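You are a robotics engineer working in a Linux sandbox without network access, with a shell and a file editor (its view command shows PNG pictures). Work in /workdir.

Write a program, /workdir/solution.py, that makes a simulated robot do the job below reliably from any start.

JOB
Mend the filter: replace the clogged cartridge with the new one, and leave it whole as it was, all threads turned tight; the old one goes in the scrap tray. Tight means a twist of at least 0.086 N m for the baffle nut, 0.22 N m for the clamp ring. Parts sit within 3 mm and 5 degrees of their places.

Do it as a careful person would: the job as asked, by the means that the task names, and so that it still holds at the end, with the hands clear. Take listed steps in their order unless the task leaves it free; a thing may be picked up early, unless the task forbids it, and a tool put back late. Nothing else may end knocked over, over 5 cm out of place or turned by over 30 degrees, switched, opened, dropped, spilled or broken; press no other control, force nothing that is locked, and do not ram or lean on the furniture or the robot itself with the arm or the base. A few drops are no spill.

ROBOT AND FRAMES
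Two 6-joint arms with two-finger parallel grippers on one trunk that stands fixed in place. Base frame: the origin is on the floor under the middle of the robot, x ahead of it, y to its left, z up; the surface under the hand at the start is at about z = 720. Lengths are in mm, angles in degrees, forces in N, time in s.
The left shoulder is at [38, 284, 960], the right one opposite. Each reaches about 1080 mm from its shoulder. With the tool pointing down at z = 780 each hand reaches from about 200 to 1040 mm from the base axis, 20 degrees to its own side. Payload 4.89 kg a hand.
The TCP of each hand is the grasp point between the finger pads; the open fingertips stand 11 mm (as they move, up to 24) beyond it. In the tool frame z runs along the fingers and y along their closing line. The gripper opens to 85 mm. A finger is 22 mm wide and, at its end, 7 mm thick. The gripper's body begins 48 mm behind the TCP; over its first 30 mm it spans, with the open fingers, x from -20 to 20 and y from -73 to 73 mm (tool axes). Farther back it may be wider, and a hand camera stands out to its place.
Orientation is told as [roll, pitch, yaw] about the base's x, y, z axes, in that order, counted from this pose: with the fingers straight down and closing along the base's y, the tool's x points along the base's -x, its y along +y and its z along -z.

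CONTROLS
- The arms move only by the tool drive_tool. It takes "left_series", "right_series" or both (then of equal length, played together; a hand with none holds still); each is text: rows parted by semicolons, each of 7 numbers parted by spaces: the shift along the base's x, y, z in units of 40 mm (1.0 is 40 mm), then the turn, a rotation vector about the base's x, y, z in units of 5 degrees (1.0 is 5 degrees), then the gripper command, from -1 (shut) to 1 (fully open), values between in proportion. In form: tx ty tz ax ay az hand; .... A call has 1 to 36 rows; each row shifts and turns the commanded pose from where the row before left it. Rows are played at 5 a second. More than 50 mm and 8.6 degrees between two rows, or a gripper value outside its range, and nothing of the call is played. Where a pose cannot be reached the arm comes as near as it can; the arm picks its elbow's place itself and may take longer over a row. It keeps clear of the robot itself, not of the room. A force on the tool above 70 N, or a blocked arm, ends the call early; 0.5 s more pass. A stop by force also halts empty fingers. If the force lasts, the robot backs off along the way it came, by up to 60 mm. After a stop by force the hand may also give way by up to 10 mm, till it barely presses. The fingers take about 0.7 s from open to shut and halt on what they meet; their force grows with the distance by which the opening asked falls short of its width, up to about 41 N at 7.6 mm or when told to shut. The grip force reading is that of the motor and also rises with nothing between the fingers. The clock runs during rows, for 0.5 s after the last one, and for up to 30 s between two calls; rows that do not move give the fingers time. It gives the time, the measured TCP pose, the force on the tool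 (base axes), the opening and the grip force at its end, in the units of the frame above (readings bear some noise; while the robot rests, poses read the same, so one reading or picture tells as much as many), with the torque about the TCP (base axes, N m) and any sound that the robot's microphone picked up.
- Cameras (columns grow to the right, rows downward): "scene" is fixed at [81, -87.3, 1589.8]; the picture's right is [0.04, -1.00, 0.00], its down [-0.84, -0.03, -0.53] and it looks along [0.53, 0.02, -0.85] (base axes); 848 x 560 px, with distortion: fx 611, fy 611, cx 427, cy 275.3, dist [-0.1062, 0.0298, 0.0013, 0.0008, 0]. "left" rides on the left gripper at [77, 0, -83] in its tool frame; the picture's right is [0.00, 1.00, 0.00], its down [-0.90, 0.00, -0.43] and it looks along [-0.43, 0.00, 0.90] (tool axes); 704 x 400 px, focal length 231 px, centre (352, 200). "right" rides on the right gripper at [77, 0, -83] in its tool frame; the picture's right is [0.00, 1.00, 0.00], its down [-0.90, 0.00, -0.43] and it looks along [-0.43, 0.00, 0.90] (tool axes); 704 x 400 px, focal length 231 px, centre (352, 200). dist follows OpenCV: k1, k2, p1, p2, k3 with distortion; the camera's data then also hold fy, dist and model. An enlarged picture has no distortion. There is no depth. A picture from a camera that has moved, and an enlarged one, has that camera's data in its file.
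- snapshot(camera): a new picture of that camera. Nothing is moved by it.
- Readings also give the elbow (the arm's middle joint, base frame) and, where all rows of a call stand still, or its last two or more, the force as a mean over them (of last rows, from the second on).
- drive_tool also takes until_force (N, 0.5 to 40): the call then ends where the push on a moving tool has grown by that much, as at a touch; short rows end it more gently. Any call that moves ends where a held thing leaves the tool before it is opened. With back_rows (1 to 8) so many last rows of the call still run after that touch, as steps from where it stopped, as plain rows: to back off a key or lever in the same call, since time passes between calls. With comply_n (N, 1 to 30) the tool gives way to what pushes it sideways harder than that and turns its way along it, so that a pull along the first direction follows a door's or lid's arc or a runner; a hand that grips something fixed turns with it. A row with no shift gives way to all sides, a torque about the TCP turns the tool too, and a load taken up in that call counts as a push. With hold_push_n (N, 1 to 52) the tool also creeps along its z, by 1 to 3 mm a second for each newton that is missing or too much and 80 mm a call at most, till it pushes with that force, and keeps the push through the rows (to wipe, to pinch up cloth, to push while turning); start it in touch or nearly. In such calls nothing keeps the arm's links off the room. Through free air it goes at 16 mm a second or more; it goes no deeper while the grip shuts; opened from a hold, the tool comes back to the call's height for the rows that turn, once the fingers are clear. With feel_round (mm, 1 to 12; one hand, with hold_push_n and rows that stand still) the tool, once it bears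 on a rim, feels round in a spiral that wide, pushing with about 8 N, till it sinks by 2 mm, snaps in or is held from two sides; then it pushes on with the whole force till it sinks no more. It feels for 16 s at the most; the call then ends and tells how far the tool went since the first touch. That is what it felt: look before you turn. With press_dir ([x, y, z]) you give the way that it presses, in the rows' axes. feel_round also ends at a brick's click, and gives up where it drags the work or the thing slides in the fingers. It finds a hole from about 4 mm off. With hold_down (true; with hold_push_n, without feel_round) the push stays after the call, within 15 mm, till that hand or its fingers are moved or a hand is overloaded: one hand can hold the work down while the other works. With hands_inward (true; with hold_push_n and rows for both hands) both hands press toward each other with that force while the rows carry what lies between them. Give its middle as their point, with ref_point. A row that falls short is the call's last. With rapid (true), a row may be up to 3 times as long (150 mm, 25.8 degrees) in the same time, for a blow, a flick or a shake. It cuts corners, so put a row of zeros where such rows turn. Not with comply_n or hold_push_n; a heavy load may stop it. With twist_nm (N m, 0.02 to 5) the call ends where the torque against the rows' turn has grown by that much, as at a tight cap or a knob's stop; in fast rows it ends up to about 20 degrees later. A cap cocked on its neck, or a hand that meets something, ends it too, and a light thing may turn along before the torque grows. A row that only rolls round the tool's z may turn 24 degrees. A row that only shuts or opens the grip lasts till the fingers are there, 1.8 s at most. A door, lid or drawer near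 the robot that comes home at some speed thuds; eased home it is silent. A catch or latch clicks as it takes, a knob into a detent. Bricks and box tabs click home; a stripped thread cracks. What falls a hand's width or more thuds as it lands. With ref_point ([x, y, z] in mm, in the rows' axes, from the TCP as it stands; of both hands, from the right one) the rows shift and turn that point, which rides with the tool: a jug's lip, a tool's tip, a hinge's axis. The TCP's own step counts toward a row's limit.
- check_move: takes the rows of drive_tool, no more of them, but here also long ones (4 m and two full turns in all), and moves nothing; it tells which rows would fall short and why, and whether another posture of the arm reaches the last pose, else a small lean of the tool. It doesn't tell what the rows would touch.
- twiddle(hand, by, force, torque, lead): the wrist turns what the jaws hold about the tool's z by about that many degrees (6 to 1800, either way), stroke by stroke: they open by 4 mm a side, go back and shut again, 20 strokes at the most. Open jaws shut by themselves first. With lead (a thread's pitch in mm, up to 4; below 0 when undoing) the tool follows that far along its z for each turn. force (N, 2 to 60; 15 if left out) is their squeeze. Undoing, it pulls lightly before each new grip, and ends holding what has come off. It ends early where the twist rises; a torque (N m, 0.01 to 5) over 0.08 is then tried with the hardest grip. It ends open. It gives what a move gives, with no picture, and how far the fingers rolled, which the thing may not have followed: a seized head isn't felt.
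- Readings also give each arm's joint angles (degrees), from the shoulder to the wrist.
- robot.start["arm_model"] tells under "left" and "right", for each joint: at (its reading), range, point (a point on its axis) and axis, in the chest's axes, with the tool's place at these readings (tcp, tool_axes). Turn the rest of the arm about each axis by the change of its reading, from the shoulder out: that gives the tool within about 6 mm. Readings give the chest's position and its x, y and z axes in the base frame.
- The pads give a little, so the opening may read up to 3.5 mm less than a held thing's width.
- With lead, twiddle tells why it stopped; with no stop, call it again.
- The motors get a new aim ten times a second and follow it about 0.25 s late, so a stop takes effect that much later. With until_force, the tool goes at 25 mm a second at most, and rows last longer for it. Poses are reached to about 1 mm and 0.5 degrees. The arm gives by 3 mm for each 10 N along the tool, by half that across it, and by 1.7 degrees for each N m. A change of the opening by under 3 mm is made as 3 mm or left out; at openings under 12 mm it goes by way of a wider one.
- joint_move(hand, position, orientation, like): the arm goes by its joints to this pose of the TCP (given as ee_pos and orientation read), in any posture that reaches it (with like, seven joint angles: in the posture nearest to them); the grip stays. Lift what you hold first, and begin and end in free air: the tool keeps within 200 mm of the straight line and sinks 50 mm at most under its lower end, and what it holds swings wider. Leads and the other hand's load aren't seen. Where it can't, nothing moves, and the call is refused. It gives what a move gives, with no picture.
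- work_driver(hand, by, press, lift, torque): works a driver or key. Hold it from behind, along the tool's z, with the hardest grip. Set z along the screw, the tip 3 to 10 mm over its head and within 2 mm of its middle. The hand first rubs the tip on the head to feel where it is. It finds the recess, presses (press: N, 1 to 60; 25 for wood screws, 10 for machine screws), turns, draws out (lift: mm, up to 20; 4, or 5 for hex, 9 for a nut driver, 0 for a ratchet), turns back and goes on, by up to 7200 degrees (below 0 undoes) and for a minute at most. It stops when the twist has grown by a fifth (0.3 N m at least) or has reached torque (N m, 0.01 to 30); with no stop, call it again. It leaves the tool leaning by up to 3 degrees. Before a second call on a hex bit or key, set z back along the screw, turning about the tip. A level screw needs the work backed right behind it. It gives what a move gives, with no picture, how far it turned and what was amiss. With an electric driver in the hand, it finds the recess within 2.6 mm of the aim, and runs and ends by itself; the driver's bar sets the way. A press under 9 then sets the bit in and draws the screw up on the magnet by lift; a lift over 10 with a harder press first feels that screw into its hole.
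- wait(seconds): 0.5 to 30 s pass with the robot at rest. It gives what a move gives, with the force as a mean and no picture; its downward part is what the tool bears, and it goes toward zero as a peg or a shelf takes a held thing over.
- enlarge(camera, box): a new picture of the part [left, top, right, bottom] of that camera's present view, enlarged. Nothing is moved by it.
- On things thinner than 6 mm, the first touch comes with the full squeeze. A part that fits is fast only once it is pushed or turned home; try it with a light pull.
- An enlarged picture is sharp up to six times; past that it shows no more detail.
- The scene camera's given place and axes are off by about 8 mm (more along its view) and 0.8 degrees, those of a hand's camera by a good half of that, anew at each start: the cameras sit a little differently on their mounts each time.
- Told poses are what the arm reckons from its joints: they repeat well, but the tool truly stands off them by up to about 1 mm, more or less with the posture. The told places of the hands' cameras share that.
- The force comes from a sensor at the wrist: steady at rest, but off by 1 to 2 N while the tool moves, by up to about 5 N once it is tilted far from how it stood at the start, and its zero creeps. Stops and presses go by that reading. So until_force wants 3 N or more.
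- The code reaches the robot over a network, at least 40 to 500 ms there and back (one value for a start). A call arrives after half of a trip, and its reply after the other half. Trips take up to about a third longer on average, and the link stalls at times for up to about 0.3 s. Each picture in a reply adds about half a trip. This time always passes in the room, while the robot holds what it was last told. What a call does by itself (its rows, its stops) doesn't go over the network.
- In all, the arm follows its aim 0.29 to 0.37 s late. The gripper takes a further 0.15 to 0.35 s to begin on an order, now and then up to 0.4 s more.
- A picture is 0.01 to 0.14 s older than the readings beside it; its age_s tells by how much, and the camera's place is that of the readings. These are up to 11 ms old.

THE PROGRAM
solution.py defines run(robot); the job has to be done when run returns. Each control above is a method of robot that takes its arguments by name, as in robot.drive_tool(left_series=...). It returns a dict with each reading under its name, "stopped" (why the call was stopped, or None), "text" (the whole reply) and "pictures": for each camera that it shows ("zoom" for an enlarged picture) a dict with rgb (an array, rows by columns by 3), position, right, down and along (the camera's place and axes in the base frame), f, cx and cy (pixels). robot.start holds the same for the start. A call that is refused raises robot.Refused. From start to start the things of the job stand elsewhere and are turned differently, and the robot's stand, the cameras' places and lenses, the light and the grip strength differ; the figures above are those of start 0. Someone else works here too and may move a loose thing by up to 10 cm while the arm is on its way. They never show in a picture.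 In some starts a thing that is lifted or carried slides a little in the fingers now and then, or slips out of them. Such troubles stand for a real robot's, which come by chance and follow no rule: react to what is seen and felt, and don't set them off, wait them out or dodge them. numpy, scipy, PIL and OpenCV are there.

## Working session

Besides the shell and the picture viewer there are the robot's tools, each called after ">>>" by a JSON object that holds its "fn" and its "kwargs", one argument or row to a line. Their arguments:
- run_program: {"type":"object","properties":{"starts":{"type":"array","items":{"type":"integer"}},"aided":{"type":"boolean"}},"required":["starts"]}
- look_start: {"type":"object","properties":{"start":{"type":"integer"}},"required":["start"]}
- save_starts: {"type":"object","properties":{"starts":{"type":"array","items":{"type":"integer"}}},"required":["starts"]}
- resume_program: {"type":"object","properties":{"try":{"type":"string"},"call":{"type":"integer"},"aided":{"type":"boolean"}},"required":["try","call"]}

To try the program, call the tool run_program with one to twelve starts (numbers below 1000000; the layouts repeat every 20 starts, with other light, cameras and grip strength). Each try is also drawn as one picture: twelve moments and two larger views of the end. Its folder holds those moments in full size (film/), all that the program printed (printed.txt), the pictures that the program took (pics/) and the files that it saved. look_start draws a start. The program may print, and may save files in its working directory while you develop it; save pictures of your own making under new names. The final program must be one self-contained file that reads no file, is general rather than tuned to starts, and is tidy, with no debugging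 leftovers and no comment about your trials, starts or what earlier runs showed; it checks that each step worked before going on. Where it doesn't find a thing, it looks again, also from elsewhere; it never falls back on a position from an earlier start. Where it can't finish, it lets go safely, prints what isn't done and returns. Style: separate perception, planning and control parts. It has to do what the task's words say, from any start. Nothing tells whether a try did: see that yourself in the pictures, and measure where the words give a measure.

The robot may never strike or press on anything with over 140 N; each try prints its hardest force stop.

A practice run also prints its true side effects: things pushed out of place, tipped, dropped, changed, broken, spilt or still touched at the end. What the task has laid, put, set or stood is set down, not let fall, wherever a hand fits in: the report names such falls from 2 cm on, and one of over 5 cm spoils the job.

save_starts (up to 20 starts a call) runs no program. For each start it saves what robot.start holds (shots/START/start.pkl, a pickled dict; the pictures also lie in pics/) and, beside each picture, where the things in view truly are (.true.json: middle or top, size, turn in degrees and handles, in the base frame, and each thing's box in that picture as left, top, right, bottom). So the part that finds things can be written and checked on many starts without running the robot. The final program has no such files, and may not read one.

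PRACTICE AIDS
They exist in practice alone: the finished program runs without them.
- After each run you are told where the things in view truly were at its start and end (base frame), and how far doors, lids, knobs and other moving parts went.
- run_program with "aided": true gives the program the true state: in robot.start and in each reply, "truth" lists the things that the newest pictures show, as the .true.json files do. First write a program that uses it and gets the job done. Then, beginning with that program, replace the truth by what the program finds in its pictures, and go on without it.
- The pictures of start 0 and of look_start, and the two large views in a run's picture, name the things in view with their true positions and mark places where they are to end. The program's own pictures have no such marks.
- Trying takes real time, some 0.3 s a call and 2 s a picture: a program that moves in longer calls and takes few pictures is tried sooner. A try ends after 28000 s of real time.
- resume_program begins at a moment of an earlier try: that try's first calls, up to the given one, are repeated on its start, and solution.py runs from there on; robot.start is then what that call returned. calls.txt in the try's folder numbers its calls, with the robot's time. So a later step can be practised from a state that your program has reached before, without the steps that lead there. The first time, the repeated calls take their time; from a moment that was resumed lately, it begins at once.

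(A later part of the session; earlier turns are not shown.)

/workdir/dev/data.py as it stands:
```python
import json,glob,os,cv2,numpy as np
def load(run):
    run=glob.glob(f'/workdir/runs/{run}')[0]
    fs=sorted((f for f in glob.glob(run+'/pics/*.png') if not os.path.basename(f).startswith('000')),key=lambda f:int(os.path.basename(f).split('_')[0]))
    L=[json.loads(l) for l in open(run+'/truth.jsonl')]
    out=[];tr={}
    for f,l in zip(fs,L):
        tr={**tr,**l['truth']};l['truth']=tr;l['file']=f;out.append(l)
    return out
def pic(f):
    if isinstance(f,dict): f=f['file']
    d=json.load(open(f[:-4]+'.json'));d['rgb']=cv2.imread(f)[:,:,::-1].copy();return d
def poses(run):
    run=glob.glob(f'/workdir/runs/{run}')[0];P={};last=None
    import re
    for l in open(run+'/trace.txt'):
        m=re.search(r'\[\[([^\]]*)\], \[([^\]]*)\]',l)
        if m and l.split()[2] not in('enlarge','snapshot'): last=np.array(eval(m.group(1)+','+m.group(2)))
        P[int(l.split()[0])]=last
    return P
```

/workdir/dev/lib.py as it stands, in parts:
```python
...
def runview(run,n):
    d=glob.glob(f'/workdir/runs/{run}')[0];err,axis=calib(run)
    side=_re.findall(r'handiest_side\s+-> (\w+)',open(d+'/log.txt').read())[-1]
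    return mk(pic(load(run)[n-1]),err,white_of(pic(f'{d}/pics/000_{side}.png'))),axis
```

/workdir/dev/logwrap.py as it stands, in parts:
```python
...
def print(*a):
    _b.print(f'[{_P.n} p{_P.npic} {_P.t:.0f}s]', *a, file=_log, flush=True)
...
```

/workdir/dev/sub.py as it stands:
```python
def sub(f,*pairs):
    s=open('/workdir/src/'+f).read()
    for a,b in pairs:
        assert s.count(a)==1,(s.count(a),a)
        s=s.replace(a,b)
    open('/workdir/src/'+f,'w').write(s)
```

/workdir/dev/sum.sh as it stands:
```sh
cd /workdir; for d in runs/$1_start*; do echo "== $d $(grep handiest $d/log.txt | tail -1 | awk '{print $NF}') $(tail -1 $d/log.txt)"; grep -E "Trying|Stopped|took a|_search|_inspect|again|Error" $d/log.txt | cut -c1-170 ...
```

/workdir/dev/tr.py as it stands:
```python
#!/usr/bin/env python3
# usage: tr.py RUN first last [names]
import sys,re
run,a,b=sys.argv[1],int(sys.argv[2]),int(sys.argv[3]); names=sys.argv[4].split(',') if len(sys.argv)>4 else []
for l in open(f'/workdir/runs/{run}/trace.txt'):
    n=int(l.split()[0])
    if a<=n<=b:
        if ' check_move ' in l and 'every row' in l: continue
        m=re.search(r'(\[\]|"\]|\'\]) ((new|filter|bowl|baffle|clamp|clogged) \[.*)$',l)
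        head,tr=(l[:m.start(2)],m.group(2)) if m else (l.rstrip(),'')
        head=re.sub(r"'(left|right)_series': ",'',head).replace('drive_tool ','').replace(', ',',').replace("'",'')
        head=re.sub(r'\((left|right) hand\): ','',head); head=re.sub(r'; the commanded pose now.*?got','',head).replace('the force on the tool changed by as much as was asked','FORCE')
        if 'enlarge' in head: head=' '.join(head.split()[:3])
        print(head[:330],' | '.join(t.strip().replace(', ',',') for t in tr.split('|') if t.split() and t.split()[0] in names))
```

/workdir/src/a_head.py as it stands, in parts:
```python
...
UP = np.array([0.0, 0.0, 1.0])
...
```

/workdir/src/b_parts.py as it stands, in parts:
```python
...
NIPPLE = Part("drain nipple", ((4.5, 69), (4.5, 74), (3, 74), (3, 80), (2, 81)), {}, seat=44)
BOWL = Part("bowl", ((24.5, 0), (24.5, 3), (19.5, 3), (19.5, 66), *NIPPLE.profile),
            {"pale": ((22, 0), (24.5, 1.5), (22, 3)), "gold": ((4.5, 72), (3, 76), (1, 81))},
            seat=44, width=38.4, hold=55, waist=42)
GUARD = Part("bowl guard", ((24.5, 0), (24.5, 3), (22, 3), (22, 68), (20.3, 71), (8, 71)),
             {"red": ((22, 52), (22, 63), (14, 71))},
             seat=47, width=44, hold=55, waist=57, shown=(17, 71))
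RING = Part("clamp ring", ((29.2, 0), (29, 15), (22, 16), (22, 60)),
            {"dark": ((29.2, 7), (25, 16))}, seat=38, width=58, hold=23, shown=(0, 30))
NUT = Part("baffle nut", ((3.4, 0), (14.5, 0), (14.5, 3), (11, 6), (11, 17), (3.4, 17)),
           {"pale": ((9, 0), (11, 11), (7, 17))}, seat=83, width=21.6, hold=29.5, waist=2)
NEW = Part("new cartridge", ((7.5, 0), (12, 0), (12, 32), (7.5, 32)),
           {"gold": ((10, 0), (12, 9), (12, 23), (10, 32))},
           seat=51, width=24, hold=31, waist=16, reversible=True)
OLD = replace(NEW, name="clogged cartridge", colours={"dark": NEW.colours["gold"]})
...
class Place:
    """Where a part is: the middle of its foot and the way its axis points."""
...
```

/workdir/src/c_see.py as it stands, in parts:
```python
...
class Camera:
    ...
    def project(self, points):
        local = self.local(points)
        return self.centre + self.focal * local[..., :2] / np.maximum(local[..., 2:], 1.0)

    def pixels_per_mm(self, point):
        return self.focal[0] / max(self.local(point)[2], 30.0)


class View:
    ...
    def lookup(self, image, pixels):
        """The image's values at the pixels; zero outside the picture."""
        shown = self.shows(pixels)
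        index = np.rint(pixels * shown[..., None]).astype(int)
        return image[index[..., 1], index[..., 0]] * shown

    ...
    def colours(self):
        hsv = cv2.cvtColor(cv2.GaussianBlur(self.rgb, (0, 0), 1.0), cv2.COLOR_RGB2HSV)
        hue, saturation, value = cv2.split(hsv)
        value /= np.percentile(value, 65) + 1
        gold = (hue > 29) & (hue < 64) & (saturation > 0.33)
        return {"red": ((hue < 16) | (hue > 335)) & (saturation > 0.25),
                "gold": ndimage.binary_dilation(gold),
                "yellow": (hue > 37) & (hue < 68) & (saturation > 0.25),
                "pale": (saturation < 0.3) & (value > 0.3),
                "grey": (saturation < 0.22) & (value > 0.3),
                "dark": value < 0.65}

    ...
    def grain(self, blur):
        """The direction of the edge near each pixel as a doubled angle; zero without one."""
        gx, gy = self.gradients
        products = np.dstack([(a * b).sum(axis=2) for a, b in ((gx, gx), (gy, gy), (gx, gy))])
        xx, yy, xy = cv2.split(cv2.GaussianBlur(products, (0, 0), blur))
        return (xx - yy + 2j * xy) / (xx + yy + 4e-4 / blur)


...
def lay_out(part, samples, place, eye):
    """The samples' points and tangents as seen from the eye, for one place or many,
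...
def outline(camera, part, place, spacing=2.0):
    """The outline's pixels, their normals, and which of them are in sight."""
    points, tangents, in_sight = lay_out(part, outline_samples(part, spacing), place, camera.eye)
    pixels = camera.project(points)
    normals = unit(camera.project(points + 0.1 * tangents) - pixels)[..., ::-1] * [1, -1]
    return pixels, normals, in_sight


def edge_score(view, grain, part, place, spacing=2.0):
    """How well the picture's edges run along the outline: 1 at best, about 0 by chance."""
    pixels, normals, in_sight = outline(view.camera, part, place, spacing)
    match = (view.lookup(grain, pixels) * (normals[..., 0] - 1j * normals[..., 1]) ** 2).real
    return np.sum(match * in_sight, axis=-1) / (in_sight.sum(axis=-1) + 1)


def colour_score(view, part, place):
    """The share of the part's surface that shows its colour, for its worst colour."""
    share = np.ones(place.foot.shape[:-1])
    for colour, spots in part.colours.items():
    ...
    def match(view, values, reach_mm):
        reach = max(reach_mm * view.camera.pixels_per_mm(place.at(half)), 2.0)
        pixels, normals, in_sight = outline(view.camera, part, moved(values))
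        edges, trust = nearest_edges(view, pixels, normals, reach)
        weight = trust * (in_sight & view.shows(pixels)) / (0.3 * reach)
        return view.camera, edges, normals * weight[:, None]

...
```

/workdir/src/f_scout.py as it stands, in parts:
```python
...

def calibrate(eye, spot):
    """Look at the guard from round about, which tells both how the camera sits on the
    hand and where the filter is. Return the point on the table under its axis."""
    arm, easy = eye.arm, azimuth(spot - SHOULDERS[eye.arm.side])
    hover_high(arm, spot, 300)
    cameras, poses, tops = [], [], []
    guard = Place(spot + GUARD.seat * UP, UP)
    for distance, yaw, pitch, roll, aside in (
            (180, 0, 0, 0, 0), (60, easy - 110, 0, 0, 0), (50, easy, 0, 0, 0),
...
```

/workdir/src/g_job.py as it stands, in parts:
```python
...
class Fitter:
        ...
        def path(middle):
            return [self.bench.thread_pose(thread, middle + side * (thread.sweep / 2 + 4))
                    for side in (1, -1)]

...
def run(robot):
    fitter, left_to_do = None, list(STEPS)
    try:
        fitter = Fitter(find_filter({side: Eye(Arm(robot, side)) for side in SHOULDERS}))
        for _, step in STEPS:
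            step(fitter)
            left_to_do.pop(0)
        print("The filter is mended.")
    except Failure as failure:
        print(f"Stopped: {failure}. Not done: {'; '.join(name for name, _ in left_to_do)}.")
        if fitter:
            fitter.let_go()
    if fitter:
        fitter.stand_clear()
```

```bash
cd /workdir && dev/tr.py 023_start25 265 280 new | cut -c1-260; echo; dev/tr.py 023_start30 314 328 new | cut -c1-260; echo; dev/tr.py 023_start27 101 125 clamp,bowl | cut -c1-200; echo;  dev/tr.py 023_start20 300 505 baffle | grep -E "twist_nm" | cut -c1-220
```

```text
265 524.3 enlarge new [643,-69,736] y-68 t0
266 526.7 {1} [[643.0,-69.5,750.7],[-0.1,0.0,0.0],[1.1,0.2,-0.5],[0.0,0.12,0.02],23.5,34.5] []  new [643,-69,736] y-68 t0
267 528.1 {2,until_force: 12} [[643.2,-69.5,760.3],[-0.1,0.0,0.0],[0.7,-0.2,-1.9],[0.05,0.09,0.01],23.5,34.0] []  new [643,-69,746] y-68 t0
269 530.4 {10} [[643.0,-69.3,852.6],[-0.1,0.0,0.0],[0.6,0.3,-1.8],[-0.04,0.08,0.0],0.0,23.9] [stopped in row 5 the held thing left the tool; the commanded pose is now the measured one]  new [637,-70,736] y-76 t0
270 532.0 {3} [[643.1,-69.4,853.0],[-0.1,0.0,0.0],[0.7,0.1,-1.5],[0.0,0.09,0.0],0.0,24.3] []  new [637,-70,736] y-76 t0
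271 534.0 {5} [[643.2,-69.4,907.9],[-0.1,0.0,0.0],[0.8,-0.2,-1.1],[0.04,0.09,0.0],0.0,23.2] []  new [637,-70,736] y-76 t0
272 536.1 {1} [[643.2,-69.4,907.8],[-0.1,0.0,0.0],[0.9,0.2,-1.3],[-0.01,0.11,0.0],84.7,0.1] []  new [637,-70,736] y-76 t0
274 538.4 {5} [[642.4,-69.6,817.0],[-0.1,0.0,0.0],[0.9,-0.4,-0.6],[0.07,0.11,0.03],84.7,0.2] []  new [637,-70,736] y-76 t0
275 538.4 enlarge new [637,-70,736] y-76 t0
277 542.8 {4} [[636.8,-69.7,790.1],[-0.1,0.1,-14.9],[0.8,-0.3,-0.4],[0.05,0.09,0.02],40.0,0.0] []  new [637,-70,736] y-76 t0
278 542.8 enlarge new [637,-70,736] y-76 t0
279 546.0 {8,until_force: 5.0} [[637.0,-69.7,750.5],[-0.1,0.0,-14.9],[1.1,0.2,0.4],[-0.03,0.15,0.03],40.0,0.2] []  new [637,-70,736] y-76 t0
280 546.0 enlarge new [637,-70,736] y-76 t0

314 572.1 enlarge new [639,-129,736] y-155 t0
315 574.0 {1} [[638.8,-129.7,750.9],[0.0,-0.3,0.0],[0.4,-1.1,0.3],[0.14,0.07,0.02],24.1,26.9] []  new [639,-129,736] y-155 t0
316 575.4 {2,until_force: 12} [[638.9,-129.5,760.4],[0.0,-0.3,0.0],[0.4,-0.8,-0.6],[0.11,0.08,0.01],24.1,26.9] []  new [639,-129,746] y-155 t0
318 578.2 {12} [[633.7,-85.3,857.6],[-0.1,-0.4,0.0],[0.6,-0.9,0.3],[0.14,0.07,0.01],0.0,20.5] [stopped in row 8 the held thing left the tool; the commanded pose is now the measured one]  new [642,-132,736] y-174 t0
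319 579.7 {3} [[633.7,-85.5,857.4],[0.0,-0.3,0.0],[0.5,-1.0,0.2],[0.16,0.07,0.02],0.0,20.6] []  new [642,-132,736] y-174 t0
320 581.7 {5} [[632.9,-85.4,912.6],[0.0,-0.4,0.0],[0.7,-0.7,0.0],[0.1,0.13,0.02],0.0,20.7] []  new [642,-132,736] y-174 t0
321 583.6 {1} [[633.0,-85.3,912.5],[0.0,-0.3,0.0],[0.3,-0.7,-0.3],[0.1,0.07,0.02],84.8,0.1] []  new [642,-132,736] y-174 t0
323 585.9 {6} [[639.2,-129.6,817.2],[0.1,0.2,0.0],[0.6,-0.7,0.4],[0.12,0.11,0.0],84.8,0.1] []  new [642,-132,736] y-174 t0
324 585.9 enlarge new [642,-132,736] y-174 t0
326 590.2 {3} [[642.6,-132.0,789.8],[0.1,0.3,0.0],[0.6,-0.5,0.6],[0.1,0.1,0.04],40.0,0.2] []  new [642,-132,736] y-174 t0
327 590.2 enlarge new [642,-132,736] y-174 t0
328 593.3 {8,until_force: 5.0} [[642.2,-132.0,750.3],[0.0,-0.3,0.0],[0.7,-0.9,0.4],[0.14,0.12,0.01],40.0,0.1] []  new [642,-132,736] y-174 t0

101 176.1 {1} [[581.8,-92.3,785.2],[-0.6,-44.8,60.3],[-0.3,0.5,0.8],[-0.15,-0.03,-0.02],72.0,0.0] []  bowl [583,-89,802] y-135 t0 | clamp [583,-89,770] y-136 t0
102 179.2 {12,rapid: True} [[580.9,-85.3,784.9],[0.3,-45.0,-60.0],[1.8,1.0,-1.9],[-0.3,0.08,-0.23],72.0,0.0] []  bowl [583,-89,802] y-135 t0 | clamp [583,-89,770] y-136 t0
103 180.2 {1} [[581.2,-85.4,784.9],[0.2,-44.9,-60.0],[1.8,1.0,-1.8],[-0.31,0.08,-0.22],72.0,0.0] []  bowl [583,-89,802] y-135 t0 | clamp [583,-89,770] y-136 t0
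104 181.2 {1} [[582.0,-84.2,784.7],[-0.6,-45.1,-59.8],[2.1,0.6,-1.5],[-0.22,0.12,-0.21],72.0,0.1] []  bowl [583,-89,802] y-135 t0 | clamp [583,-89,770] y-136 t0
105 182.1 {1} [[581.6,-84.7,786.0],[-0.5,-45.0,-59.9],[2.0,0.7,-1.8],[-0.25,0.12,-0.22],72.0,0.0] []  bowl [583,-89,802] y-135 t0 | clamp [583,-89,770] y-136 t0
106 184.3 {1} [[581.5,-84.4,786.0],[0.3,-45.1,-60.4],[1.8,0.7,-1.3],[-0.24,0.05,-0.17],58.0,36.4] []  bowl [583,-89,802] y-135 t0 | clamp [583,-89,770] y-136 t0
107 188.2 {16} [[581.4,-92.3,789.0],[-0.2,-44.9,59.9],[0.0,0.4,0.4],[-0.08,0.0,0.02],57.6,36.8] []  bowl [583,-88,802] y-135 t0 | clamp [583,-89,773] y-16 t0
108 189.1 {1,until_force: 8} [[581.5,-92.4,794.2],[-0.3,-44.9,59.9],[0.0,0.3,0.0],[-0.06,-0.03,0.0],57.6,36.4] []  bowl [583,-88,802] y-135 t0 | clamp [583,-89,779] y-16 t0
109 190.7 {4} [[579.6,-90.6,794.0],[0.2,-44.9,29.7],[0.2,0.9,-0.5],[-0.08,-0.04,-0.01],57.6,36.2] []  bowl [583,-89,802] y-135 t0 | clamp [583,-89,778] y-46 t0
110 192.6 {6,until_force: 4} [[580.0,-90.3,786.1],[0.3,-44.9,29.7],[0.1,1.1,-0.2],[-0.06,-0.08,0.0],57.6,37.0] ["stopped in row 6 FORCE"]  bowl [583,-89,802] y-135 t0 | clamp [583,-89,770] y-46 t0
111 194.2 {4} [[581.3,-91.8,787.5],[-0.1,-45.0,59.3],[2.2,-2.0,-0.9],[-0.05,-0.06,0.05],57.6,36.0] []  bowl [583,-89,802] y-135 t0 | clamp [583,-88,771] y-42 t0
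112 195.5 {1} [[581.3,-91.8,787.7],[-0.3,-45.0,60.2],[-0.1,0.1,0.3],[-0.05,-0.04,0.01],74.9,0.0] []  bowl [583,-89,802] y-135 t0 | clamp [583,-88,770] y-42 t0
113 197.2 {5} [[559.6,-128.4,830.6],[-0.3,-45.0,60.2],[0.1,0.8,0.5],[-0.14,0.0,-0.01],74.9,0.1] []  bowl [583,-89,802] y-135 t0 | clamp [583,-88,770] y-42 t0
115 200.4 {10} [[537.4,-88.2,823.4],[0.0,-45.2,0.2],[0.7,0.7,-0.8],[-0.08,-0.08,-0.01],74.9,0.1] []  bowl [583,-89,802] y-135 t0 | clamp [583,-88,770] y-42 t0
116 200.4 enlarge bowl [583,-89,802] y-135 t0 | clamp [583,-88,770] y-42 t0
118 203.5 {9} [[583.8,-88.8,903.2],[0.0,0.1,-0.1],[-0.3,0.0,-0.1],[-0.01,-0.06,-0.03],74.9,0.0] []  bowl [583,-89,802] y-135 t0 | clamp [583,-88,770] y-42 t0
119 203.5 enlarge bowl [583,-89,802] y-135 t0 | clamp [583,-88,770] y-42 t0
121 206.5 {3} [[583.6,-88.6,875.3],[0.0,0.1,-0.1],[0.1,0.2,0.4],[-0.03,-0.03,0.0],60.8,0.0] []  bowl [583,-89,802] y-135 t0 | clamp [583,-88,770] y-42 t0
122 206.5 enlarge bowl [583,-89,802] y-135 t0 | clamp [583,-88,770] y-42 t0
123 209.9 {11,until_force: 5.0} [[583.2,-88.7,820.9],[0.0,0.1,-0.1],[0.5,0.0,0.1],[0.02,0.04,-0.02],60.8,0.0] []  bowl [583,-89,802] y-135 t0 | clamp [583,-88,770] y-42 t0
124 212.1 {1} [[583.2,-88.7,821.0],[0.0,0.0,-0.1],[1.0,-0.2,0.2],[0.06,0.07,-0.02],43.9,37.0] []  bowl [583,-89,802] y-135 t0 | clamp [583,-88,770] y-42 t0
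125 213.0 {1} [[583.3,-88.9,824.0],[0.0,0.1,-0.1],[0.5,0.0,-0.9],[0.0,0.03,-0.02],43.9,36.3] []  bowl [583,-89,805] y-135 t0 | clamp [583,-88,770] y-42 t0

302 530.0 {33,twist_nm: 0.06} [[582.9,-88.6,838.5],[0.1,-0.3,-130.3],[1.4,-2.2,-2.3],[-0.02,0.03,0.04],21.2,22.7] []  baffle [583,-89,817] y156 t0
310 546.5 {36,twist_nm: 0.06} [[583.4,-88.6,837.6],[-0.1,0.2,112.7],[0.7,0.6,-0.1],[-0.04,0.03,-0.02],21.2,23.0] [stopped in row 8 the torque grew by the amount asked; the commanded pose is now the measured one]  baffle 
330 587.7 {33,twist_nm: 0.06} [[583.0,-88.3,838.0],[-0.1,0.0,-130.7],[-0.5,0.2,-3.0],[-0.02,-0.04,0.04],21.2,22.7] []  baffle [583,-89,817] y96 t0
337 609.9 {36,twist_nm: 0.06} [[583.3,-88.5,837.2],[-0.2,0.2,-107.1],[-0.1,0.3,0.6],[-0.06,0.06,-0.01],21.2,23.0] []  baffle [583,-89,816] y-180 t0
338 611.3 {3,twist_nm: 0.06} [[583.2,-88.5,837.2],[-0.1,0.2,-130.0],[0.2,0.2,0.4],[-0.04,0.04,0.02],21.2,22.8] []  baffle [583,-89,816] y157 t0
346 634.1 {36,twist_nm: 0.06} [[583.2,-88.6,836.2],[0.0,0.0,-106.8],[0.1,0.5,-0.1],[-0.07,0.06,-0.01],21.2,22.6] []  baffle [583,-89,816] y-121 t0
347 635.4 {3,twist_nm: 0.06} [[583.1,-88.5,836.1],[0.0,0.0,-129.8],[0.2,0.5,-2.9],[-0.06,0.06,0.02],21.2,23.4] []  baffle [583,-89,816] y-144 t0
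353 656.6 {36,twist_nm: 0.06} [[583.5,-88.0,835.7],[-0.1,-0.1,-107.1],[0.6,0.2,-2.6],[0.0,0.02,0.0],21.2,23.3] []  baffle [583,-89,815] y-61 t0
354 658.4 {3,twist_nm: 0.06} [[583.6,-88.0,835.7],[-0.1,-0.1,-129.9],[-0.3,0.6,-3.2],[-0.08,-0.01,0.02],21.2,23.1] []  baffle [583,-89,815] y-84 t0
361 681.2 {36,twist_nm: 0.06} [[583.2,-88.1,834.4],[0.2,-0.1,-107.4],[0.6,0.7,-1.1],[-0.05,0.02,0.01],21.6,22.5] []  baffle [583,-89,814] y0 t0
362 682.6 {3,twist_nm: 0.06} [[583.3,-88.1,834.3],[0.1,-0.1,-130.5],[1.3,0.5,-4.7],[-0.06,0.06,0.02],21.2,22.9] []  baffle [583,-89,814] y-23 t0
368 705.0 {36,twist_nm: 0.06} [[583.3,-88.0,833.7],[-0.1,0.0,-107.3],[-0.5,0.8,0.0],[-0.13,-0.09,0.01],21.2,22.7] []  baffle [583,-89,813] y59 t0
369 706.3 {3,twist_nm: 0.06} [[583.4,-88.1,833.7],[0.0,0.0,-130.3],[3.2,2.0,-0.6],[-0.06,-0.01,0.03],21.2,22.7] []  baffle [583,-89,813] y36 t0
375 721.1 {36,twist_nm: 0.06} [[583.1,-88.2,833.5],[-0.1,-0.2,135.8],[-1.2,0.0,1.6],[-0.05,0.03,-0.02],21.2,22.7] [stopped in row 5 the torque grew by the amount asked; the commanded pose is now the measured one]  baffle
413 774.9 {36,twist_nm: 0.06} [[583.3,-88.2,833.5],[0.2,-0.1,111.1],[0.2,0.4,0.2],[-0.08,0.04,0.0],21.6,23.0] [stopped in row 9 the torque grew by the amount asked; the commanded pose is now the measured one]  baffle [58
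451 832.3 {36,twist_nm: 0.06} [[582.9,-88.6,832.6],[0.0,0.0,25.9],[0.3,0.5,-0.1],[-0.07,0.06,0.0],21.6,22.6] [stopped in row 20 the torque grew by the amount asked; the commanded pose is now the measured one]  baffle [58
489 881.1 {36,twist_nm: 0.06} [[583.3,-88.4,833.1],[-0.2,0.1,166.2],[0.0,-0.3,1.1],[0.03,0.06,-0.1],21.2,23.0] [stopped in row 3 the torque grew by the amount asked; the commanded pose is now the measured one]  baffle [5
```

```bash
cd /workdir && python3 -c "
import pickle,pprint
s=pickle.load(open('shots/0/start.pkl','rb'))
pprint.pprint(s['arm_model']['left'],width=200)
"; grep -h "fall short\|out of reach" runs/02[23]*/trace.txt | grep -o "joint [0-9] at its end\|(row [0-9]*: [a-z ]*" | sed 's/row [0-9]*//' | sort | uniq -c
```

```text
{'at': [9.02, 16.3, 0.0, 81.48, 97.79, 90.03, 9.0],
 'axis': [[0.0, 0.0, -1.0], [0.1568, 0.9876, 0.0], [0.0, 0.0, 0.0], [0.1568, 0.9876, 0.0], [-0.1568, -0.9876, 0.0], [0.9876, -0.1568, 0.0001], [-0.0001, -0.0004, 1.0]],
 'point': [[60.0, 420.0, 0.0], [38.4, 283.7, 0.0], [38.4, 283.7, 0.0], [176.7, 394.4, 407.9], [560.3, 333.5, 354.8], [540.4, 208.0, 354.8], [639.2, 192.4, 254.8]],
 'range': [[-170.0, 170.0], [-95.0, 112.0], [0.0, 0.0], [2.0, 164.0], [-66.0, 273.0], [-170.0, 170.0], [-175.0, 175.0]],
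 'slides': [False, False, False, False, False, False, False],
 'tcp': [639.2, 192.5, 112.7],
 'tool_axes': [[-1.0, 0.0004, -0.0001], [0.0004, 1.0, 0.0004], [0.0001, 0.0004, -1.0]]}
     18 (: joint 
```

```bash
cd /workdir
cat > /tmp/c.py <<'EOF'
exec(open('/workdir/dev/lib.py').read())
import collections
for d in sorted(glob.glob('/workdir/runs/023_*')):
    run=os.path.basename(d);out=collections.defaultdict(list)
    for l in open(d+'/log.txt'):
        m=_re.match(r'\[\d+ p(\d+) .*find (\w+) (new|clogged) cartridge \[\((\[.*?\]), ([\d.]+), ([\d.]+), ([\d.]+)',l)
        if not m or m[2]=='find_filter': continue
        v,axis=runview(run,int(m[1]));c=np.array(eval(m[4]));pl=Place(c-16*UP,UP)
        samples=np.array([(r,z,k*np.pi/4,0) for r,z in NEW.colours['gold'] for k in range(8)])
        pts,_,s=lay_out(NEW,samples,pl,v.camera.eye);px=v.camera.project(pts[s])
        hsv=cv2.cvtColor(cv2.GaussianBlur(v.rgb,(0,0),1.0),cv2.COLOR_RGB2HSV);hsv[...,2]/=np.percentile(hsv[...,2],65)+1
        h,sa,va=[v.lookup(hsv[...,i],px) for i in range(3)]
        out[m[3]].append(f"{np.median(h):.0f}/{np.median(sa):.2f}/{np.percentile(va,25):.2f},{np.median(va):.2f}".replace('0.','.'))
    for k in out: print(run[-2:],k[:3],*out[k][:8])
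EOF
python3 /tmp/c.py; for r in runs/023_*; do n=$(grep -n "clamp \[[0-9, -]*77[7-9]\]" $r/trace.txt | head -1 | cut -d: -f1); echo $(dev/tr.py $(basename $r) $((n)) $((n+4)) clamp | grep -o "7[0-9][0-9]\] y[-0-9]*"); done
```

```text
20 new 39/.44/.65,1.36 40/.52/.41,.90 39/.53/.38,.77 39/.53/.41,.53 39/.55/.39,.54 39/.52/.62,1.01
20 clo 33/.13/.25,.39 35/.14/.21,.28 38/.25/.12,.15 34/.20/.27,.32
21 new 38/.45/.57,1.11 37/.49/.56,.88 39/.53/.49,.93 38/.54/.47,.83 38/.55/.49,.63 37/.57/.48,.60 38/.55/.78,1.11
21 clo 30/.18/.28,.40 28/.19/.24,.31 34/.34/.13,.19 33/.25/.29,.33
23 new 38/.43/.60,.91 38/.44/.62,.93 38/.54/.69,.99 32/.27/.24,.28 34/.27/.22,.25 37/.55/.63,.69 37/.56/.69,.84 37/.56/.43,.55
23 clo 30/.16/.29,.41 31/.17/.26,.33 32/.27/.14,.20 30/.22/.29,.35
25 new 38/.40/.48,.98 37/.47/.49,1.10 38/.55/.34,.97 37/.55/.34,.63 37/.58/.42,.68 37/.55/.32,.84 37/.57/.33,.59 37/.58/.39,.68
25 clo 28/.17/.26,.37 23/.17/.23,.28 31/.29/.12,.17 32/.23/.28,.33
27 new 38/.40/.63,1.08 39/.45/.56,1.20 38/.52/.61,1.05 37/.53/.64,.85 37/.56/.83,.86 36/.53/.45,.59 38/.53/.69,1.10
27 clo 25/.14/.27,.42 28/.14/.24,.33 32/.21/.14,.20 32/.19/.29,.36
28 new 38/.45/.61,1.06 38/.50/.60,.96 39/.54/.56,1.08 38/.55/.59,.65 38/.55/.80,.90 38/.55/.40,.49 38/.54/.64,1.04
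28 clo 31/.15/.23,.38 27/.16/.22,.28 34/.31/.12,.18 31/.24/.26,.34
29 new 45/.37/.73,1.21 44/.37/.50,1.02 44/.45/.49,1.01 42/.46/.55,.69 42/.48/.74,.88 41/.47/.36,.47 44/.45/.57,.93
29 clo 196/.03/.25,.37 84/.02/.22,.28 39/.10/.12,.18 43/.08/.27,.34
30 new 37/.45/.71,.89 37/.48/.56,.69 37/.57/.65,.94 37/.57/.73,.80 37/.57/.67,.76 37/.57/.67,.96 37/.58/.74,.77 37/.57/.73,.75
30 clo 30/.20/.23,.25 32/.21/.19,.21 33/.29/.16,.17 29/.35/.23,.25
32 new 37/.46/.55,1.10 36/.58/.65,.98 36/.58/.69,.89 36/.58/.63,.84 36/.58/.40,.46 36/.57/.73,.75
32 clo 29/.18/.25,.28 28/.20/.20,.22 33/.27/.15,.18 29/.36/.23,.25
34 new 38/.46/.72,.98 38/.50/.49,.70
35 new 38/.47/.73,1.32 38/.53/.49,1.09 37/.54/.45,.79 37/.58/.45,.57 37/.57/.42,.52 37/.55/.68,1.07
35 clo 28/.18/.26,.38 29/.17/.22,.31 28/.24/.13,.18 28/.20/.27,.34
37 new 40/.45/.64,1.29 40/.51/.41,.95 39/.52/.38,.86 39/.52/.37,.52 38/.53/.38,.47 38/.52/.60,1.01
37 clo 33/.14/.23,.39 29/.15/.21,.30 36/.27/.13,.19 32/.22/.29,.36
779] y-19 779] y-49 770] y-49 772] y-45 770] y-44
778] y-134 779] y-164 770] y-164 770] y-161 770] y-159
778] y-135 778] y-164 770] y-164 772] y-159 770] y-159
778] y-133 778] y-163 770] y-163 772] y-157 770] y-157
779] y-16 778] y-46 770] y-46 771] y-42 770] y-42
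778] y109 778] y79 770] y79 772] y83 770] y84
778] y-16 779] y-47 770] y-47 771] y-42 770] y-41
778] y29 778] y-1 770] y-1 771] y3 770] y4
779] y30 779] y0 770] y0 771] y4 770] y4
779] y145 779] y115 770] y115 770] y118 770] y118
777] y-132 777] y-162 770] y-162 771] y-156 770] y-156
778] y-132 778] y-162 770] y-162 772] y-159 770] y-155
```

```bash
cd /workdir && dev/tr.py 023_start27 125 156 clamp,bowl,filter | cut -c1-220; grep -c "rise_of  drain" runs/023*/log.txt;  grep -h "find rise_of" runs/023*/log.txt | grep -v "\[\] \[\]" | cut -c15-120 | awk '{printf "%s %s %s %s; ", $(NF-8),$(NF-4),$(NF-2),$(NF-1)}'; dev/tr.py 023_start30 115 132 clamp,bowl,filter | cut -c1-220
```

```text
125 213.0 {1} [[583.3,-88.9,824.0],[0.0,0.1,-0.1],[0.5,0.0,-0.9],[0.0,0.03,-0.02],43.9,36.3] []  filter [583,-89,807] y-135 t0 | bowl [583,-89,805] y-135 t0 | clamp [583,-88,770] y-42 t0
126 213.9 {1} [[584.7,-88.5,823.2],[0.1,0.7,0.0],[-4.9,0.3,-1.5],[0.01,0.28,0.0],43.9,36.6] []  filter [585,-89,807] y-135 t1 | bowl [584,-89,805] y-135 t1 | clamp [583,-89,770] y-42 t0
127 214.9 {1} [[583.6,-87.3,823.6],[-0.5,0.1,-0.1],[0.4,-4.3,-1.9],[-0.18,-0.04,0.0],43.9,36.1] []  filter [584,-88,807] y-135 t0 | bowl [584,-88,805] y-135 t0 | clamp [584,-88,770] y-41 t0
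128 215.9 {1} [[582.1,-88.2,824.5],[0.1,-0.6,-0.1],[5.7,0.5,-1.4],[0.0,-0.26,0.01],43.9,36.0] []  filter [582,-88,808] y-135 t1 | bowl [582,-88,806] y-135 t1 | clamp [583,-88,770] y-41 t0
129 216.8 {1} [[583.3,-89.4,824.7],[0.6,0.0,0.0],[-0.1,5.0,-0.7],[0.27,-0.02,0.02],43.9,36.2] []  filter [583,-90,808] y-135 t1 | bowl [583,-90,806] y-135 t1 | clamp [583,-89,770] y-41 t0
130 217.8 {1} [[583.3,-88.6,824.3],[0.0,0.1,-0.1],[0.2,-0.2,-0.6],[0.03,0.01,-0.02],43.9,36.0] []  filter [583,-89,808] y-135 t0 | bowl [583,-89,806] y-135 t0 | clamp [583,-89,770] y-41 t0
131 218.9 {2,until_force: 12} [[583.3,-88.8,832.9],[0.0,0.0,-0.1],[0.1,-0.1,-1.6],[0.0,-0.01,-0.02],43.9,36.0] []  filter [583,-89,816] y-135 t0 | bowl [583,-89,814] y-135 t0 | clamp [583,-89,778] y-41 t0
132 218.9 enlarge filter [583,-89,817] y-135 t0 | bowl [583,-89,815] y-135 t0 | clamp [583,-89,778] y-41 t0
133 220.3 {2} [[583.3,-88.8,824.3],[0.0,0.1,-0.1],[0.4,-0.2,-0.8],[0.05,0.05,-0.01],43.9,36.0] []  filter [583,-89,808] y-135 t0 | bowl [583,-89,806] y-135 t0 | clamp [583,-89,770] y-41 t0
134 221.3 {1} [[584.2,-87.7,824.1],[-0.3,0.4,-0.1],[-3.7,-3.3,0.0],[-0.06,0.17,-0.02],43.9,37.3] []  filter [584,-88,807] y-135 t0 | bowl [584,-88,805] y-135 t0 | clamp [583,-89,770] y-41 t0
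135 222.2 {1} [[582.6,-87.3,823.9],[-0.3,-0.4,-0.2],[3.8,-3.0,-1.1],[-0.11,-0.12,-0.04],43.9,36.5] []  filter [583,-88,807] y-135 t0 | bowl [583,-88,805] y-135 t1 | clamp [583,-89,770] y-41 t0
136 223.2 {1} [[582.2,-89.0,825.1],[0.5,-0.5,-0.1],[4.6,3.1,-2.5],[0.26,-0.29,-0.02],43.9,36.0] []  filter [582,-89,808] y-135 t1 | bowl [582,-89,806] y-135 t1 | clamp [583,-89,770] y-41 t0
137 224.1 {1} [[583.9,-89.4,824.3],[0.5,0.4,0.0],[-3.7,4.9,0.7],[0.2,0.13,-0.04],43.9,36.0] []  filter [584,-89,808] y-135 t1 | bowl [584,-89,806] y-135 t1 | clamp [583,-89,770] y-41 t0
138 225.0 {1} [[583.7,-89.0,824.0],[0.1,0.1,-0.1],[0.0,0.4,-0.8],[0.02,0.03,-0.03],43.9,36.0] []  filter [584,-89,807] y-135 t0 | bowl [584,-89,805] y-135 t0 | clamp [583,-89,770] y-41 t0
139 226.3 {2,until_force: 12} [[583.5,-88.9,825.9],[0.0,0.0,-0.1],[-0.2,0.3,-1.0],[-0.04,-0.04,-0.02],43.9,36.3] ["stopped in row 2 FORCE"]  filter [584,-89,809] y-135 t0 | bowl [584,-89,807] y-135 t0 | clamp [583,-89,77
140 227.3 {1,until_force: 5.0} [[583.5,-88.8,821.4],[0.0,0.0,-0.1],[-0.1,0.0,-0.8],[-0.01,-0.01,-0.01],43.9,36.4] []  filter [584,-89,805] y-135 t0 | bowl [584,-89,802] y-135 t0 | clamp [584,-88,770] y-41 t0
141 228.6 {3} [[583.5,-88.8,821.6],[0.0,0.0,-0.1],[-0.1,-0.2,-0.6],[0.02,0.0,0.0],43.9,36.5] []  filter [584,-89,805] y-135 t0 | bowl [584,-89,803] y-135 t0 | clamp [584,-88,770] y-41 t0
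142 230.0 {1} [[583.5,-88.8,821.6],[0.0,0.0,-0.1],[-0.1,-0.2,0.2],[0.02,-0.01,-0.01],58.0,0.1] []  filter [584,-89,804] y-135 t0 | bowl [584,-89,802] y-135 t0 | clamp [584,-88,770] y-41 t0
143 231.7 {5} [[583.5,-88.3,876.3],[0.0,0.0,-0.1],[0.1,-0.3,-0.8],[0.04,-0.01,-0.03],58.0,0.0] []  filter [584,-89,804] y-135 t0 | bowl [584,-89,802] y-135 t0 | clamp [584,-88,770] y-41 t0
144 233.1 {1} [[583.4,-88.2,876.2],[0.0,0.0,-0.1],[0.3,-0.2,-0.7],[0.03,0.0,-0.04],85.0,0.1] []  filter [584,-89,804] y-135 t0 | bowl [584,-89,802] y-135 t0 | clamp [584,-88,770] y-41 t0
146 236.0 {9} [[536.9,-88.8,823.6],[-0.2,-45.0,0.2],[1.2,0.9,-0.6],[-0.11,0.02,-0.04],85.0,0.0] []  filter [584,-89,804] y-135 t0 | bowl [584,-89,802] y-135 t0 | clamp [584,-88,770] y-41 t0
147 236.0 enlarge filter [584,-89,804] y-135 t0 | bowl [584,-89,802] y-135 t0 | clamp [584,-88,770] y-41 t0
149 239.8 {10} [[560.5,-47.5,827.8],[-0.5,-44.9,-59.7],[1.8,0.5,-1.4],[-0.21,0.09,-0.18],72.0,0.1] []  filter [584,-89,804] y-135 t0 | bowl [584,-89,802] y-135 t0 | clamp [584,-88,770] y-41 t0
150 243.1 {13,until_force: 8} [[580.9,-83.7,784.9],[0.1,-45.1,-60.0],[1.7,1.0,-1.3],[-0.25,0.1,-0.2],72.0,0.1] []  filter [584,-89,804] y-135 t0 | bowl [584,-89,802] y-135 t0 | clamp [584,-88,770] y-41 t0
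151 245.1 {1} [[580.8,-83.7,785.0],[0.1,-45.1,-60.1],[1.8,1.2,-1.5],[-0.28,0.1,-0.22],58.3,36.4] []  filter [584,-89,804] y-135 t0 | bowl [584,-89,802] y-135 t0 | clamp [583,-89,770] y-41 t0
152 249.6 {19} [[581.5,-91.4,788.7],[0.0,-44.9,60.2],[-0.3,0.1,0.3],[-0.08,-0.05,0.0],58.3,35.9] []  filter [583,-88,804] y-135 t0 | bowl [583,-87,802] y-135 t0 | clamp [584,-87,774] y79 t0
153 250.6 {1,until_force: 8} [[581.5,-92.2,793.0],[0.0,-44.8,60.1],[0.3,0.2,0.1],[-0.08,-0.01,0.05],58.3,36.2] []  filter [583,-88,804] y-135 t0 | bowl [583,-87,802] y-135 t0 | clamp [584,-88,778] y79 t0
154 252.1 {4} [[579.0,-90.6,793.4],[0.2,-45.1,29.9],[0.3,0.6,-0.3],[-0.07,-0.03,0.0],58.3,36.8] []  filter [583,-88,804] y-135 t0 | bowl [584,-88,802] y-135 t0 | clamp [583,-88,778] y49 t0
155 254.2 {6,until_force: 4} [[579.1,-90.9,784.7],[0.2,-45.3,29.9],[0.5,0.6,0.0],[-0.08,0.01,0.01],58.3,36.9] ["stopped in row 6 FORCE"]  filter [583,-88,804] y-135 t0 | bowl [584,-88,802] y-135 t0 | clamp [583,-89,770] 
156 255.7 {4} [[581.6,-91.6,785.6],[0.4,-44.9,59.3],[-0.2,-0.6,0.1],[-0.05,-0.08,-0.01],57.6,33.7] []  filter [583,-88,804] y-135 t0 | bowl [584,-88,802] y-135 t0 | clamp [583,-88,771] y49 t0
runs/023_start20/log.txt:1
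runs/023_start21/log.txt:1
runs/023_start23/log.txt:1
runs/023_start25/log.txt:1
runs/023_start27/log.txt:2
runs/023_start28/log.txt:1
runs/023_start29/log.txt:1
runs/023_start30/log.txt:2
runs/023_start32/log.txt:1
runs/023_start34/log.txt:1
runs/023_start35/log.txt:1
runs/023_start37/log.txt:1
clamp 788.3], 0.56, 0.99)]; clamp 792.3], 0.59, 0.99)]; clamp 792.3], 0.57, 0.99)]; clamp 787.2], 0.56, 0.99)]; clamp 787.2], 0.56, 0.99)]; clamp 792.0], 0.58, 0.99)]; clamp 791.8], 0.59, 0.99)]; clamp 787.1], 0.57, 0.99)]; clamp 788.2], 0.61, 0.99)]; clamp 792.4], 0.61, 0.99)]; clamp 792.2], 0.6, 0.99)]; clamp 787.6], 0.59, 0.99)]; clamp 787.3], 0.57, 0.99)]; clamp 791.8], 0.59, 0.99)]; clamp 791.9], 0.58, 0.99)]; clamp 787.4], 0.57, 0.99)]; clamp 787.3], 0.58, 0.99)]; clamp 792.5], 0.59, 0.99)]; drain 816.0], 0.58, 1.0)]; clamp 792.4], 0.59, 0.99)]; clamp 792.0], 0.58, 0.99)]; clamp 791.9], 0.56, 0.99)]; clamp 787.2], 0.57, 0.99)]; clamp 786.9], 0.55, 0.99)]; clamp 791.4], 0.57, 0.99)]; clamp 792.1], 0.6, 0.99)]; clamp 786.8], 0.54, 0.99)]; clamp 786.9], 0.57, 0.99)]; clamp 792.1], 0.61, 0.99)]; clamp 791.8], 0.59, 0.99)]; clamp 787.1], 0.57, 0.99)]; clamp 787.2], 0.57, 0.99)]; clamp 792.3], 0.62, 0.99)]; drain 816.9], 0.69, 1.0)]; clamp 792.4], 0.62, 0.99)]; clamp 792.4], 0.61, 0.99)]; clamp 791.9], 0.6, 0.99)]; clamp 791.2], 0.58, 0.99)]; clamp 791.1], 0.6, 0.99)]; clamp 792.0], 0.58, 0.99)]; clamp 791.8], 0.58, 0.99)]; clamp 787.5], 0.57, 0.99)]; clamp 786.7], 0.59, 0.99)]; clamp 791.1], 0.59, 0.99)]; clamp 791.7], 0.59, 0.99)]; clamp 786.8], 0.61, 0.99)]; clamp 787.1], 0.55, 0.99)]; clamp 791.7], 0.57, 0.99)]; clamp 786.7], 0.56, 0.99)]; clamp 791.7], 0.62, 0.99)]; clamp 791.4], 0.61, 0.99)]; clamp 787.1], 0.57, 0.99)]; clamp 787.4], 0.55, 0.99)]; clamp 792.7], 0.61, 0.99)];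 clamp 792.5], 0.58, 0.99)]; clamp 787.7], 0.56, 0.99)]; 116 213.2 {3} [[625.0,-0.2,876.0],[0.1,-0.2,0.1],[0.0,-0.2,0.6],[0.03,0.0,0.02],59.6,0.0] []  filter [625,0,804] y-90 t0 | bowl [625,0,802] y-90 t0 | clamp [625,0,770] y4 t0
117 213.2 enlarge filter [625,0,804] y-90 t0 | bowl [625,0,802] y-90 t0 | clamp [625,0,770] y4 t0
118 216.8 {11,until_force: 5.0} [[625.1,-0.2,821.8],[0.1,-0.2,0.1],[-0.1,-0.1,0.7],[0.02,-0.03,0.01],59.6,0.0] []  filter [625,0,804] y-90 t0 | bowl [625,0,802] y-90 t0 | clamp [625,0,770] y4 t0
119 218.9 {1} [[625.0,-0.3,821.8],[0.1,0.2,0.1],[0.1,-0.4,0.9],[0.09,0.01,0.01],44.0,26.9] []  filter [625,0,804] y-90 t0 | bowl [625,0,802] y-90 t0 | clamp [625,0,770] y4 t0
120 220.0 {1} [[625.1,-0.3,824.7],[0.1,0.2,0.1],[0.4,-0.7,-0.7],[0.1,0.06,0.02],44.0,26.4] []  filter [625,0,807] y-90 t0 | bowl [625,0,805] y-90 t0 | clamp [625,0,770] y4 t0
121 221.1 {1} [[626.7,-0.3,824.2],[0.0,0.8,0.1],[-4.4,-1.0,-0.9],[0.09,0.23,0.02],44.0,26.6] []  filter [626,0,807] y-90 t1 | bowl [626,0,805] y-90 t1 | clamp [625,0,770] y4 t0
122 222.1 {1} [[625.3,1.1,824.5],[-0.6,0.0,0.1],[1.8,-6.3,-1.8],[-0.2,-0.06,0.03],44.0,27.4] []  filter [625,1,807] y-90 t1 | bowl [625,1,805] y-90 t1 | clamp [625,0,770] y4 t0
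123 223.2 {1} [[624.0,0.2,824.7],[-0.1,-0.4,0.1],[5.0,-0.9,-1.2],[0.01,-0.14,0.04],44.0,26.6] []  filter [624,1,807] y-90 t0 | bowl [624,0,805] y-90 t0 | clamp [625,0,770] y4 t0
124 224.2 {1} [[625.0,-1.6,824.4],[0.5,0.3,0.1],[-0.4,3.7,0.0],[0.26,0.02,0.03],44.0,26.4] []  filter [625,-1,807] y-90 t0 | bowl [625,-1,805] y-90 t0 | clamp [625,0,770] y4 t0
125 225.3 {1} [[624.7,-0.2,825.0],[-0.1,0.2,0.1],[0.3,0.1,-0.8],[0.01,0.05,0.0],44.0,27.1] []  filter [625,0,807] y-90 t0 | bowl [625,0,805] y-90 t0 | clamp [625,0,770] y4 t0
126 226.6 {2,until_force: 12} [[625.1,0.1,834.2],[0.0,0.2,0.1],[0.3,-0.5,-1.1],[0.09,0.04,0.01],44.0,26.3] []  filter [625,0,817] y-90 t0 | bowl [625,0,815] y-90 t0 | clamp [625,0,778] y4 t0
127 226.6 enlarge filter [625,0,817] y-90 t0 | bowl [625,0,815] y-90 t0 | clamp [625,0,778] y4 t0
128 228.3 {2} [[625.2,-0.1,824.7],[0.0,0.2,0.1],[-0.1,-0.3,-0.3],[0.03,-0.02,0.02],44.0,26.9] []  filter [625,0,807] y-90 t0 | bowl [625,0,805] y-90 t0 | clamp [625,0,770] y4 t0
129 229.3 {1} [[625.9,0.4,824.6],[-0.3,0.6,0.0],[-4.3,-4.1,0.8],[-0.07,0.17,0.04],44.0,26.8] []  filter [626,1,807] y-90 t0 | bowl [626,1,805] y-90 t0 | clamp [625,0,770] y4 t0
130 230.4 {1} [[624.5,0.7,824.7],[-0.6,-0.3,-0.1],[4.0,-4.1,-1.2],[-0.18,-0.13,-0.02],44.0,26.6] []  filter [625,0,805] y-91 t0 | bowl [625,1,805] y-90 t1 | clamp [625,0,770] y4 t0
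131 231.5 {1} [[623.9,-0.4,825.1],[0.1,-0.4,0.0],[4.6,1.7,0.0],[0.13,-0.13,-0.01],44.0,26.9] []  filter [625,0,804] y-91 t0 | bowl [624,0,805] y-90 t1 | clamp [625,0,770] y4 t0
132 232.5 {1} [[625.6,-1.3,824.7],[0.4,0.4,-0.1],[-3.8,4.3,1.2],[0.21,0.18,-0.01],44.0,27.2] []  filter [625,0,804] y-91 t0 | bowl [625,-1,805] y-90 t0 | clamp [625,0,770] y4 t0
```

```bash
cd /workdir && cat > /tmp/p.py <<'EOF'
import sys;sys.path.insert(0,'/workdir/dev')
from sub import sub
sub('c_see.py',
('''        gold = (hue > 29) & (hue < 64) & (saturation > 0.33)
''','''        vivid = saturation * value > 0.13
        gold = (hue > 29) & (hue < 64) & (saturation > 0.33) & vivid
'''),
('''"dark": value < 0.65}''','''"dark": (value < 0.65) & ~vivid}'''),
('''    """How well the picture's edges run along the outline: 1 at best, about 0 by chance."""
    pixels, normals, in_sight = outline(view.camera, part, place, spacing)
    match = (view.lookup(grain, pixels) * (normals[..., 0] - 1j * normals[..., 1]) ** 2).real
    return np.sum(match * in_sight, axis=-1) / (in_sight.sum(axis=-1) + 1)
''','''    """How well the picture's edges run along the outline: 1 at best, about 0 by chance.
    The outline's prevailing direction is discounted, so that mere stripes score nothing."""
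    pixels, normals, in_sight = outline(view.camera, part, place, spacing)
    expected = (normals[..., 0] + 1j * normals[..., 1]) ** 2 * in_sight
    prevailing = expected.sum(axis=-1, keepdims=True) / (in_sight.sum(axis=-1, keepdims=True) + 1)
    weights = np.conj(expected - prevailing) * in_sight
    return (np.sum(view.lookup(grain, pixels) * weights, axis=-1).real
            / (np.sum(expected * weights, axis=-1).real + 1))
'''))
EOF
python3 /tmp/p.py
cat > dev/t_scores.py <<'EOF'
exec(open('/workdir/dev/lib.py').read())
import collections
P={p.name:p for p in (NIPPLE,BOWL,GUARD,RING,NUT,NEW,OLD)}
out=collections.defaultdict(list)
for d in sorted(glob.glob(f'/workdir/runs/{sys.argv[1]}_*')):
    run=os.path.basename(d)
    for l in open(d+'/log.txt'):
        m=_re.match(r'\[\d+ p(\d+) .*find (\w+) ([a-z ]+) \[\((\[.*?\]), ([\d.]+), ([\d.]+), ([\d.]+)',l)
        if not m or m[2] in('find_filter','leads','calibrate'): continue
        v,axis=runview(run,int(m[1]));c=np.array(eval(m[4]));p=P[m[3]];pl=Place(c-p.height/2*UP,UP)
        s=edge_score(v,v.grain(max(.3*v.camera.pixels_per_mm(c),.7)),p,pl)
        out[m[2],m[3]].append((float(m[6]),s,float(m[7]),colour_score(v,p,pl)))
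for k,a in sorted(out.items()):
    a=np.array(a);print(k,len(a),'min',a.min(0),'med',np.median(a,0), np.sort(a[:,3])[:4])
EOF
python3 dev/t_scores.py 023
```

```text
('check_grasp', 'baffle nut') 23 min [0.56 0.56 0.72 0.72] med [0.63 0.63 0.99 0.99] [0.72 0.81 0.9  0.9 ]
('check_grasp', 'bowl') 24 min [0.65 0.62 0.88 0.87] med [0.69 0.66 0.94 0.94] [0.87 0.88 0.88 0.88]
('check_grasp', 'bowl guard') 25 min [0.75 0.73 0.99 0.92] med [0.81 0.8  0.99 0.99] [0.92 0.99 0.99 0.99]
('check_grasp', 'clogged cartridge') 11 min [0.73 0.73 0.99 0.64] med [0.8  0.81 0.99 0.78] [0.64 0.71 0.71 0.71]
('check_grasp', 'new cartridge') 11 min [0.67 0.68 0.99 0.78] med [0.72 0.71 0.99 0.99] [0.78 0.99 0.99 0.99]
('glance', 'baffle nut') 71 min [0.66 0.65 0.99 0.99] med [0.82 0.82 0.99 0.99] [0.99 0.99 0.99 0.99]
('glance', 'bowl') 80 min [0.65 0.64 0.61 0.55] med [0.76 0.76 0.94 0.99] [0.55 0.72 0.88 0.88]
('glance', 'bowl guard') 84 min [0.8  0.79 0.99 0.92] med [0.89 0.88 0.99 0.99] [0.92 0.92 0.92 0.92]
('glance', 'clogged cartridge') 33 min [0.83 0.83 0.99 0.57] med [0.9  0.9  0.99 0.99] [0.57 0.57 0.57 0.57]
('glance', 'new cartridge') 52 min [0.79 0.78 0.43 0.43] med [0.89 0.89 0.99 0.99] [0.43 0.43 0.92 0.92]
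('rise_of', 'clamp ring') 54 min [0.54 0.57 0.99 0.99] med [0.58 0.62 0.99 0.99] [0.99 0.99 0.99 0.99]
('rise_of', 'drain nipple') 2 min [0.58 0.53 1.   1.  ] med [0.64 0.58 1.   1.  ] [1. 1.]
('survey', 'new cartridge') 20 min [0.64 0.66 0.77 0.77] med [0.83 0.85 0.94 0.94] [0.77 0.78 0.83 0.92]
```

```bash
cd /workdir && cat > /tmp/c.py <<'EOF'
exec(open('/workdir/dev/lib.py').read())
import collections
out=collections.defaultdict(list)
for d in sorted(glob.glob('/workdir/runs/023_*')):
    run=os.path.basename(d)
    for l in open(d+'/log.txt'):
        m=_re.match(r'\[\d+ p(\d+) .*find (\w+) (new|clogged) cartridge \[\((\[.*?\]), ([\d.]+), ([\d.]+), ([\d.]+)',l)
        if not m or m[2]=='find_filter' or m[7]=='0.43': continue
        v,axis=runview(run,int(m[1]));c=np.array(eval(m[4]));pl=Place(c-16*UP,UP)
        samples=np.array([(r,z,k*np.pi/4,0) for r,z in NEW.colours['gold'] for k in range(8)])
        pts,_,s=lay_out(NEW,samples,pl,v.camera.eye);px=v.camera.project(pts[s])
        hsv=cv2.cvtColor(cv2.GaussianBlur(v.rgb,(0,0),1.0),cv2.COLOR_RGB2HSV);hsv[...,2]/=np.percentile(hsv[...,2],65)+1
        h,sa,va=[v.lookup(hsv[...,i],px) for i in range(3)]
        out[m[3],m[2]].append([np.mean((sa*va>t)&(sa>.33)) for t in (.13,.15,.17,.19,.21)])
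for k in out: print(k,np.min(out[k],0),np.max(out[k],0))
EOF
python3 /tmp/c.py
```

```text
('new', 'survey') [0.61 0.61 0.61 0.57 0.57] [0.89 0.89 0.89 0.86 0.83]
('clogged', 'glance') [0. 0. 0. 0. 0.] [0.43 0.43 0.43 0.43 0.43]
('clogged', 'check_grasp') [0.14 0.07 0.07 0.   0.  ] [0.36 0.29 0.29 0.21 0.14]
('new', 'glance') [0.86 0.71 0.71 0.64 0.57] [1. 1. 1. 1. 1.]
('new', 'check_grasp') [0.79 0.79 0.79 0.57 0.43] [1.   1.   1.   1.   0.86]
```

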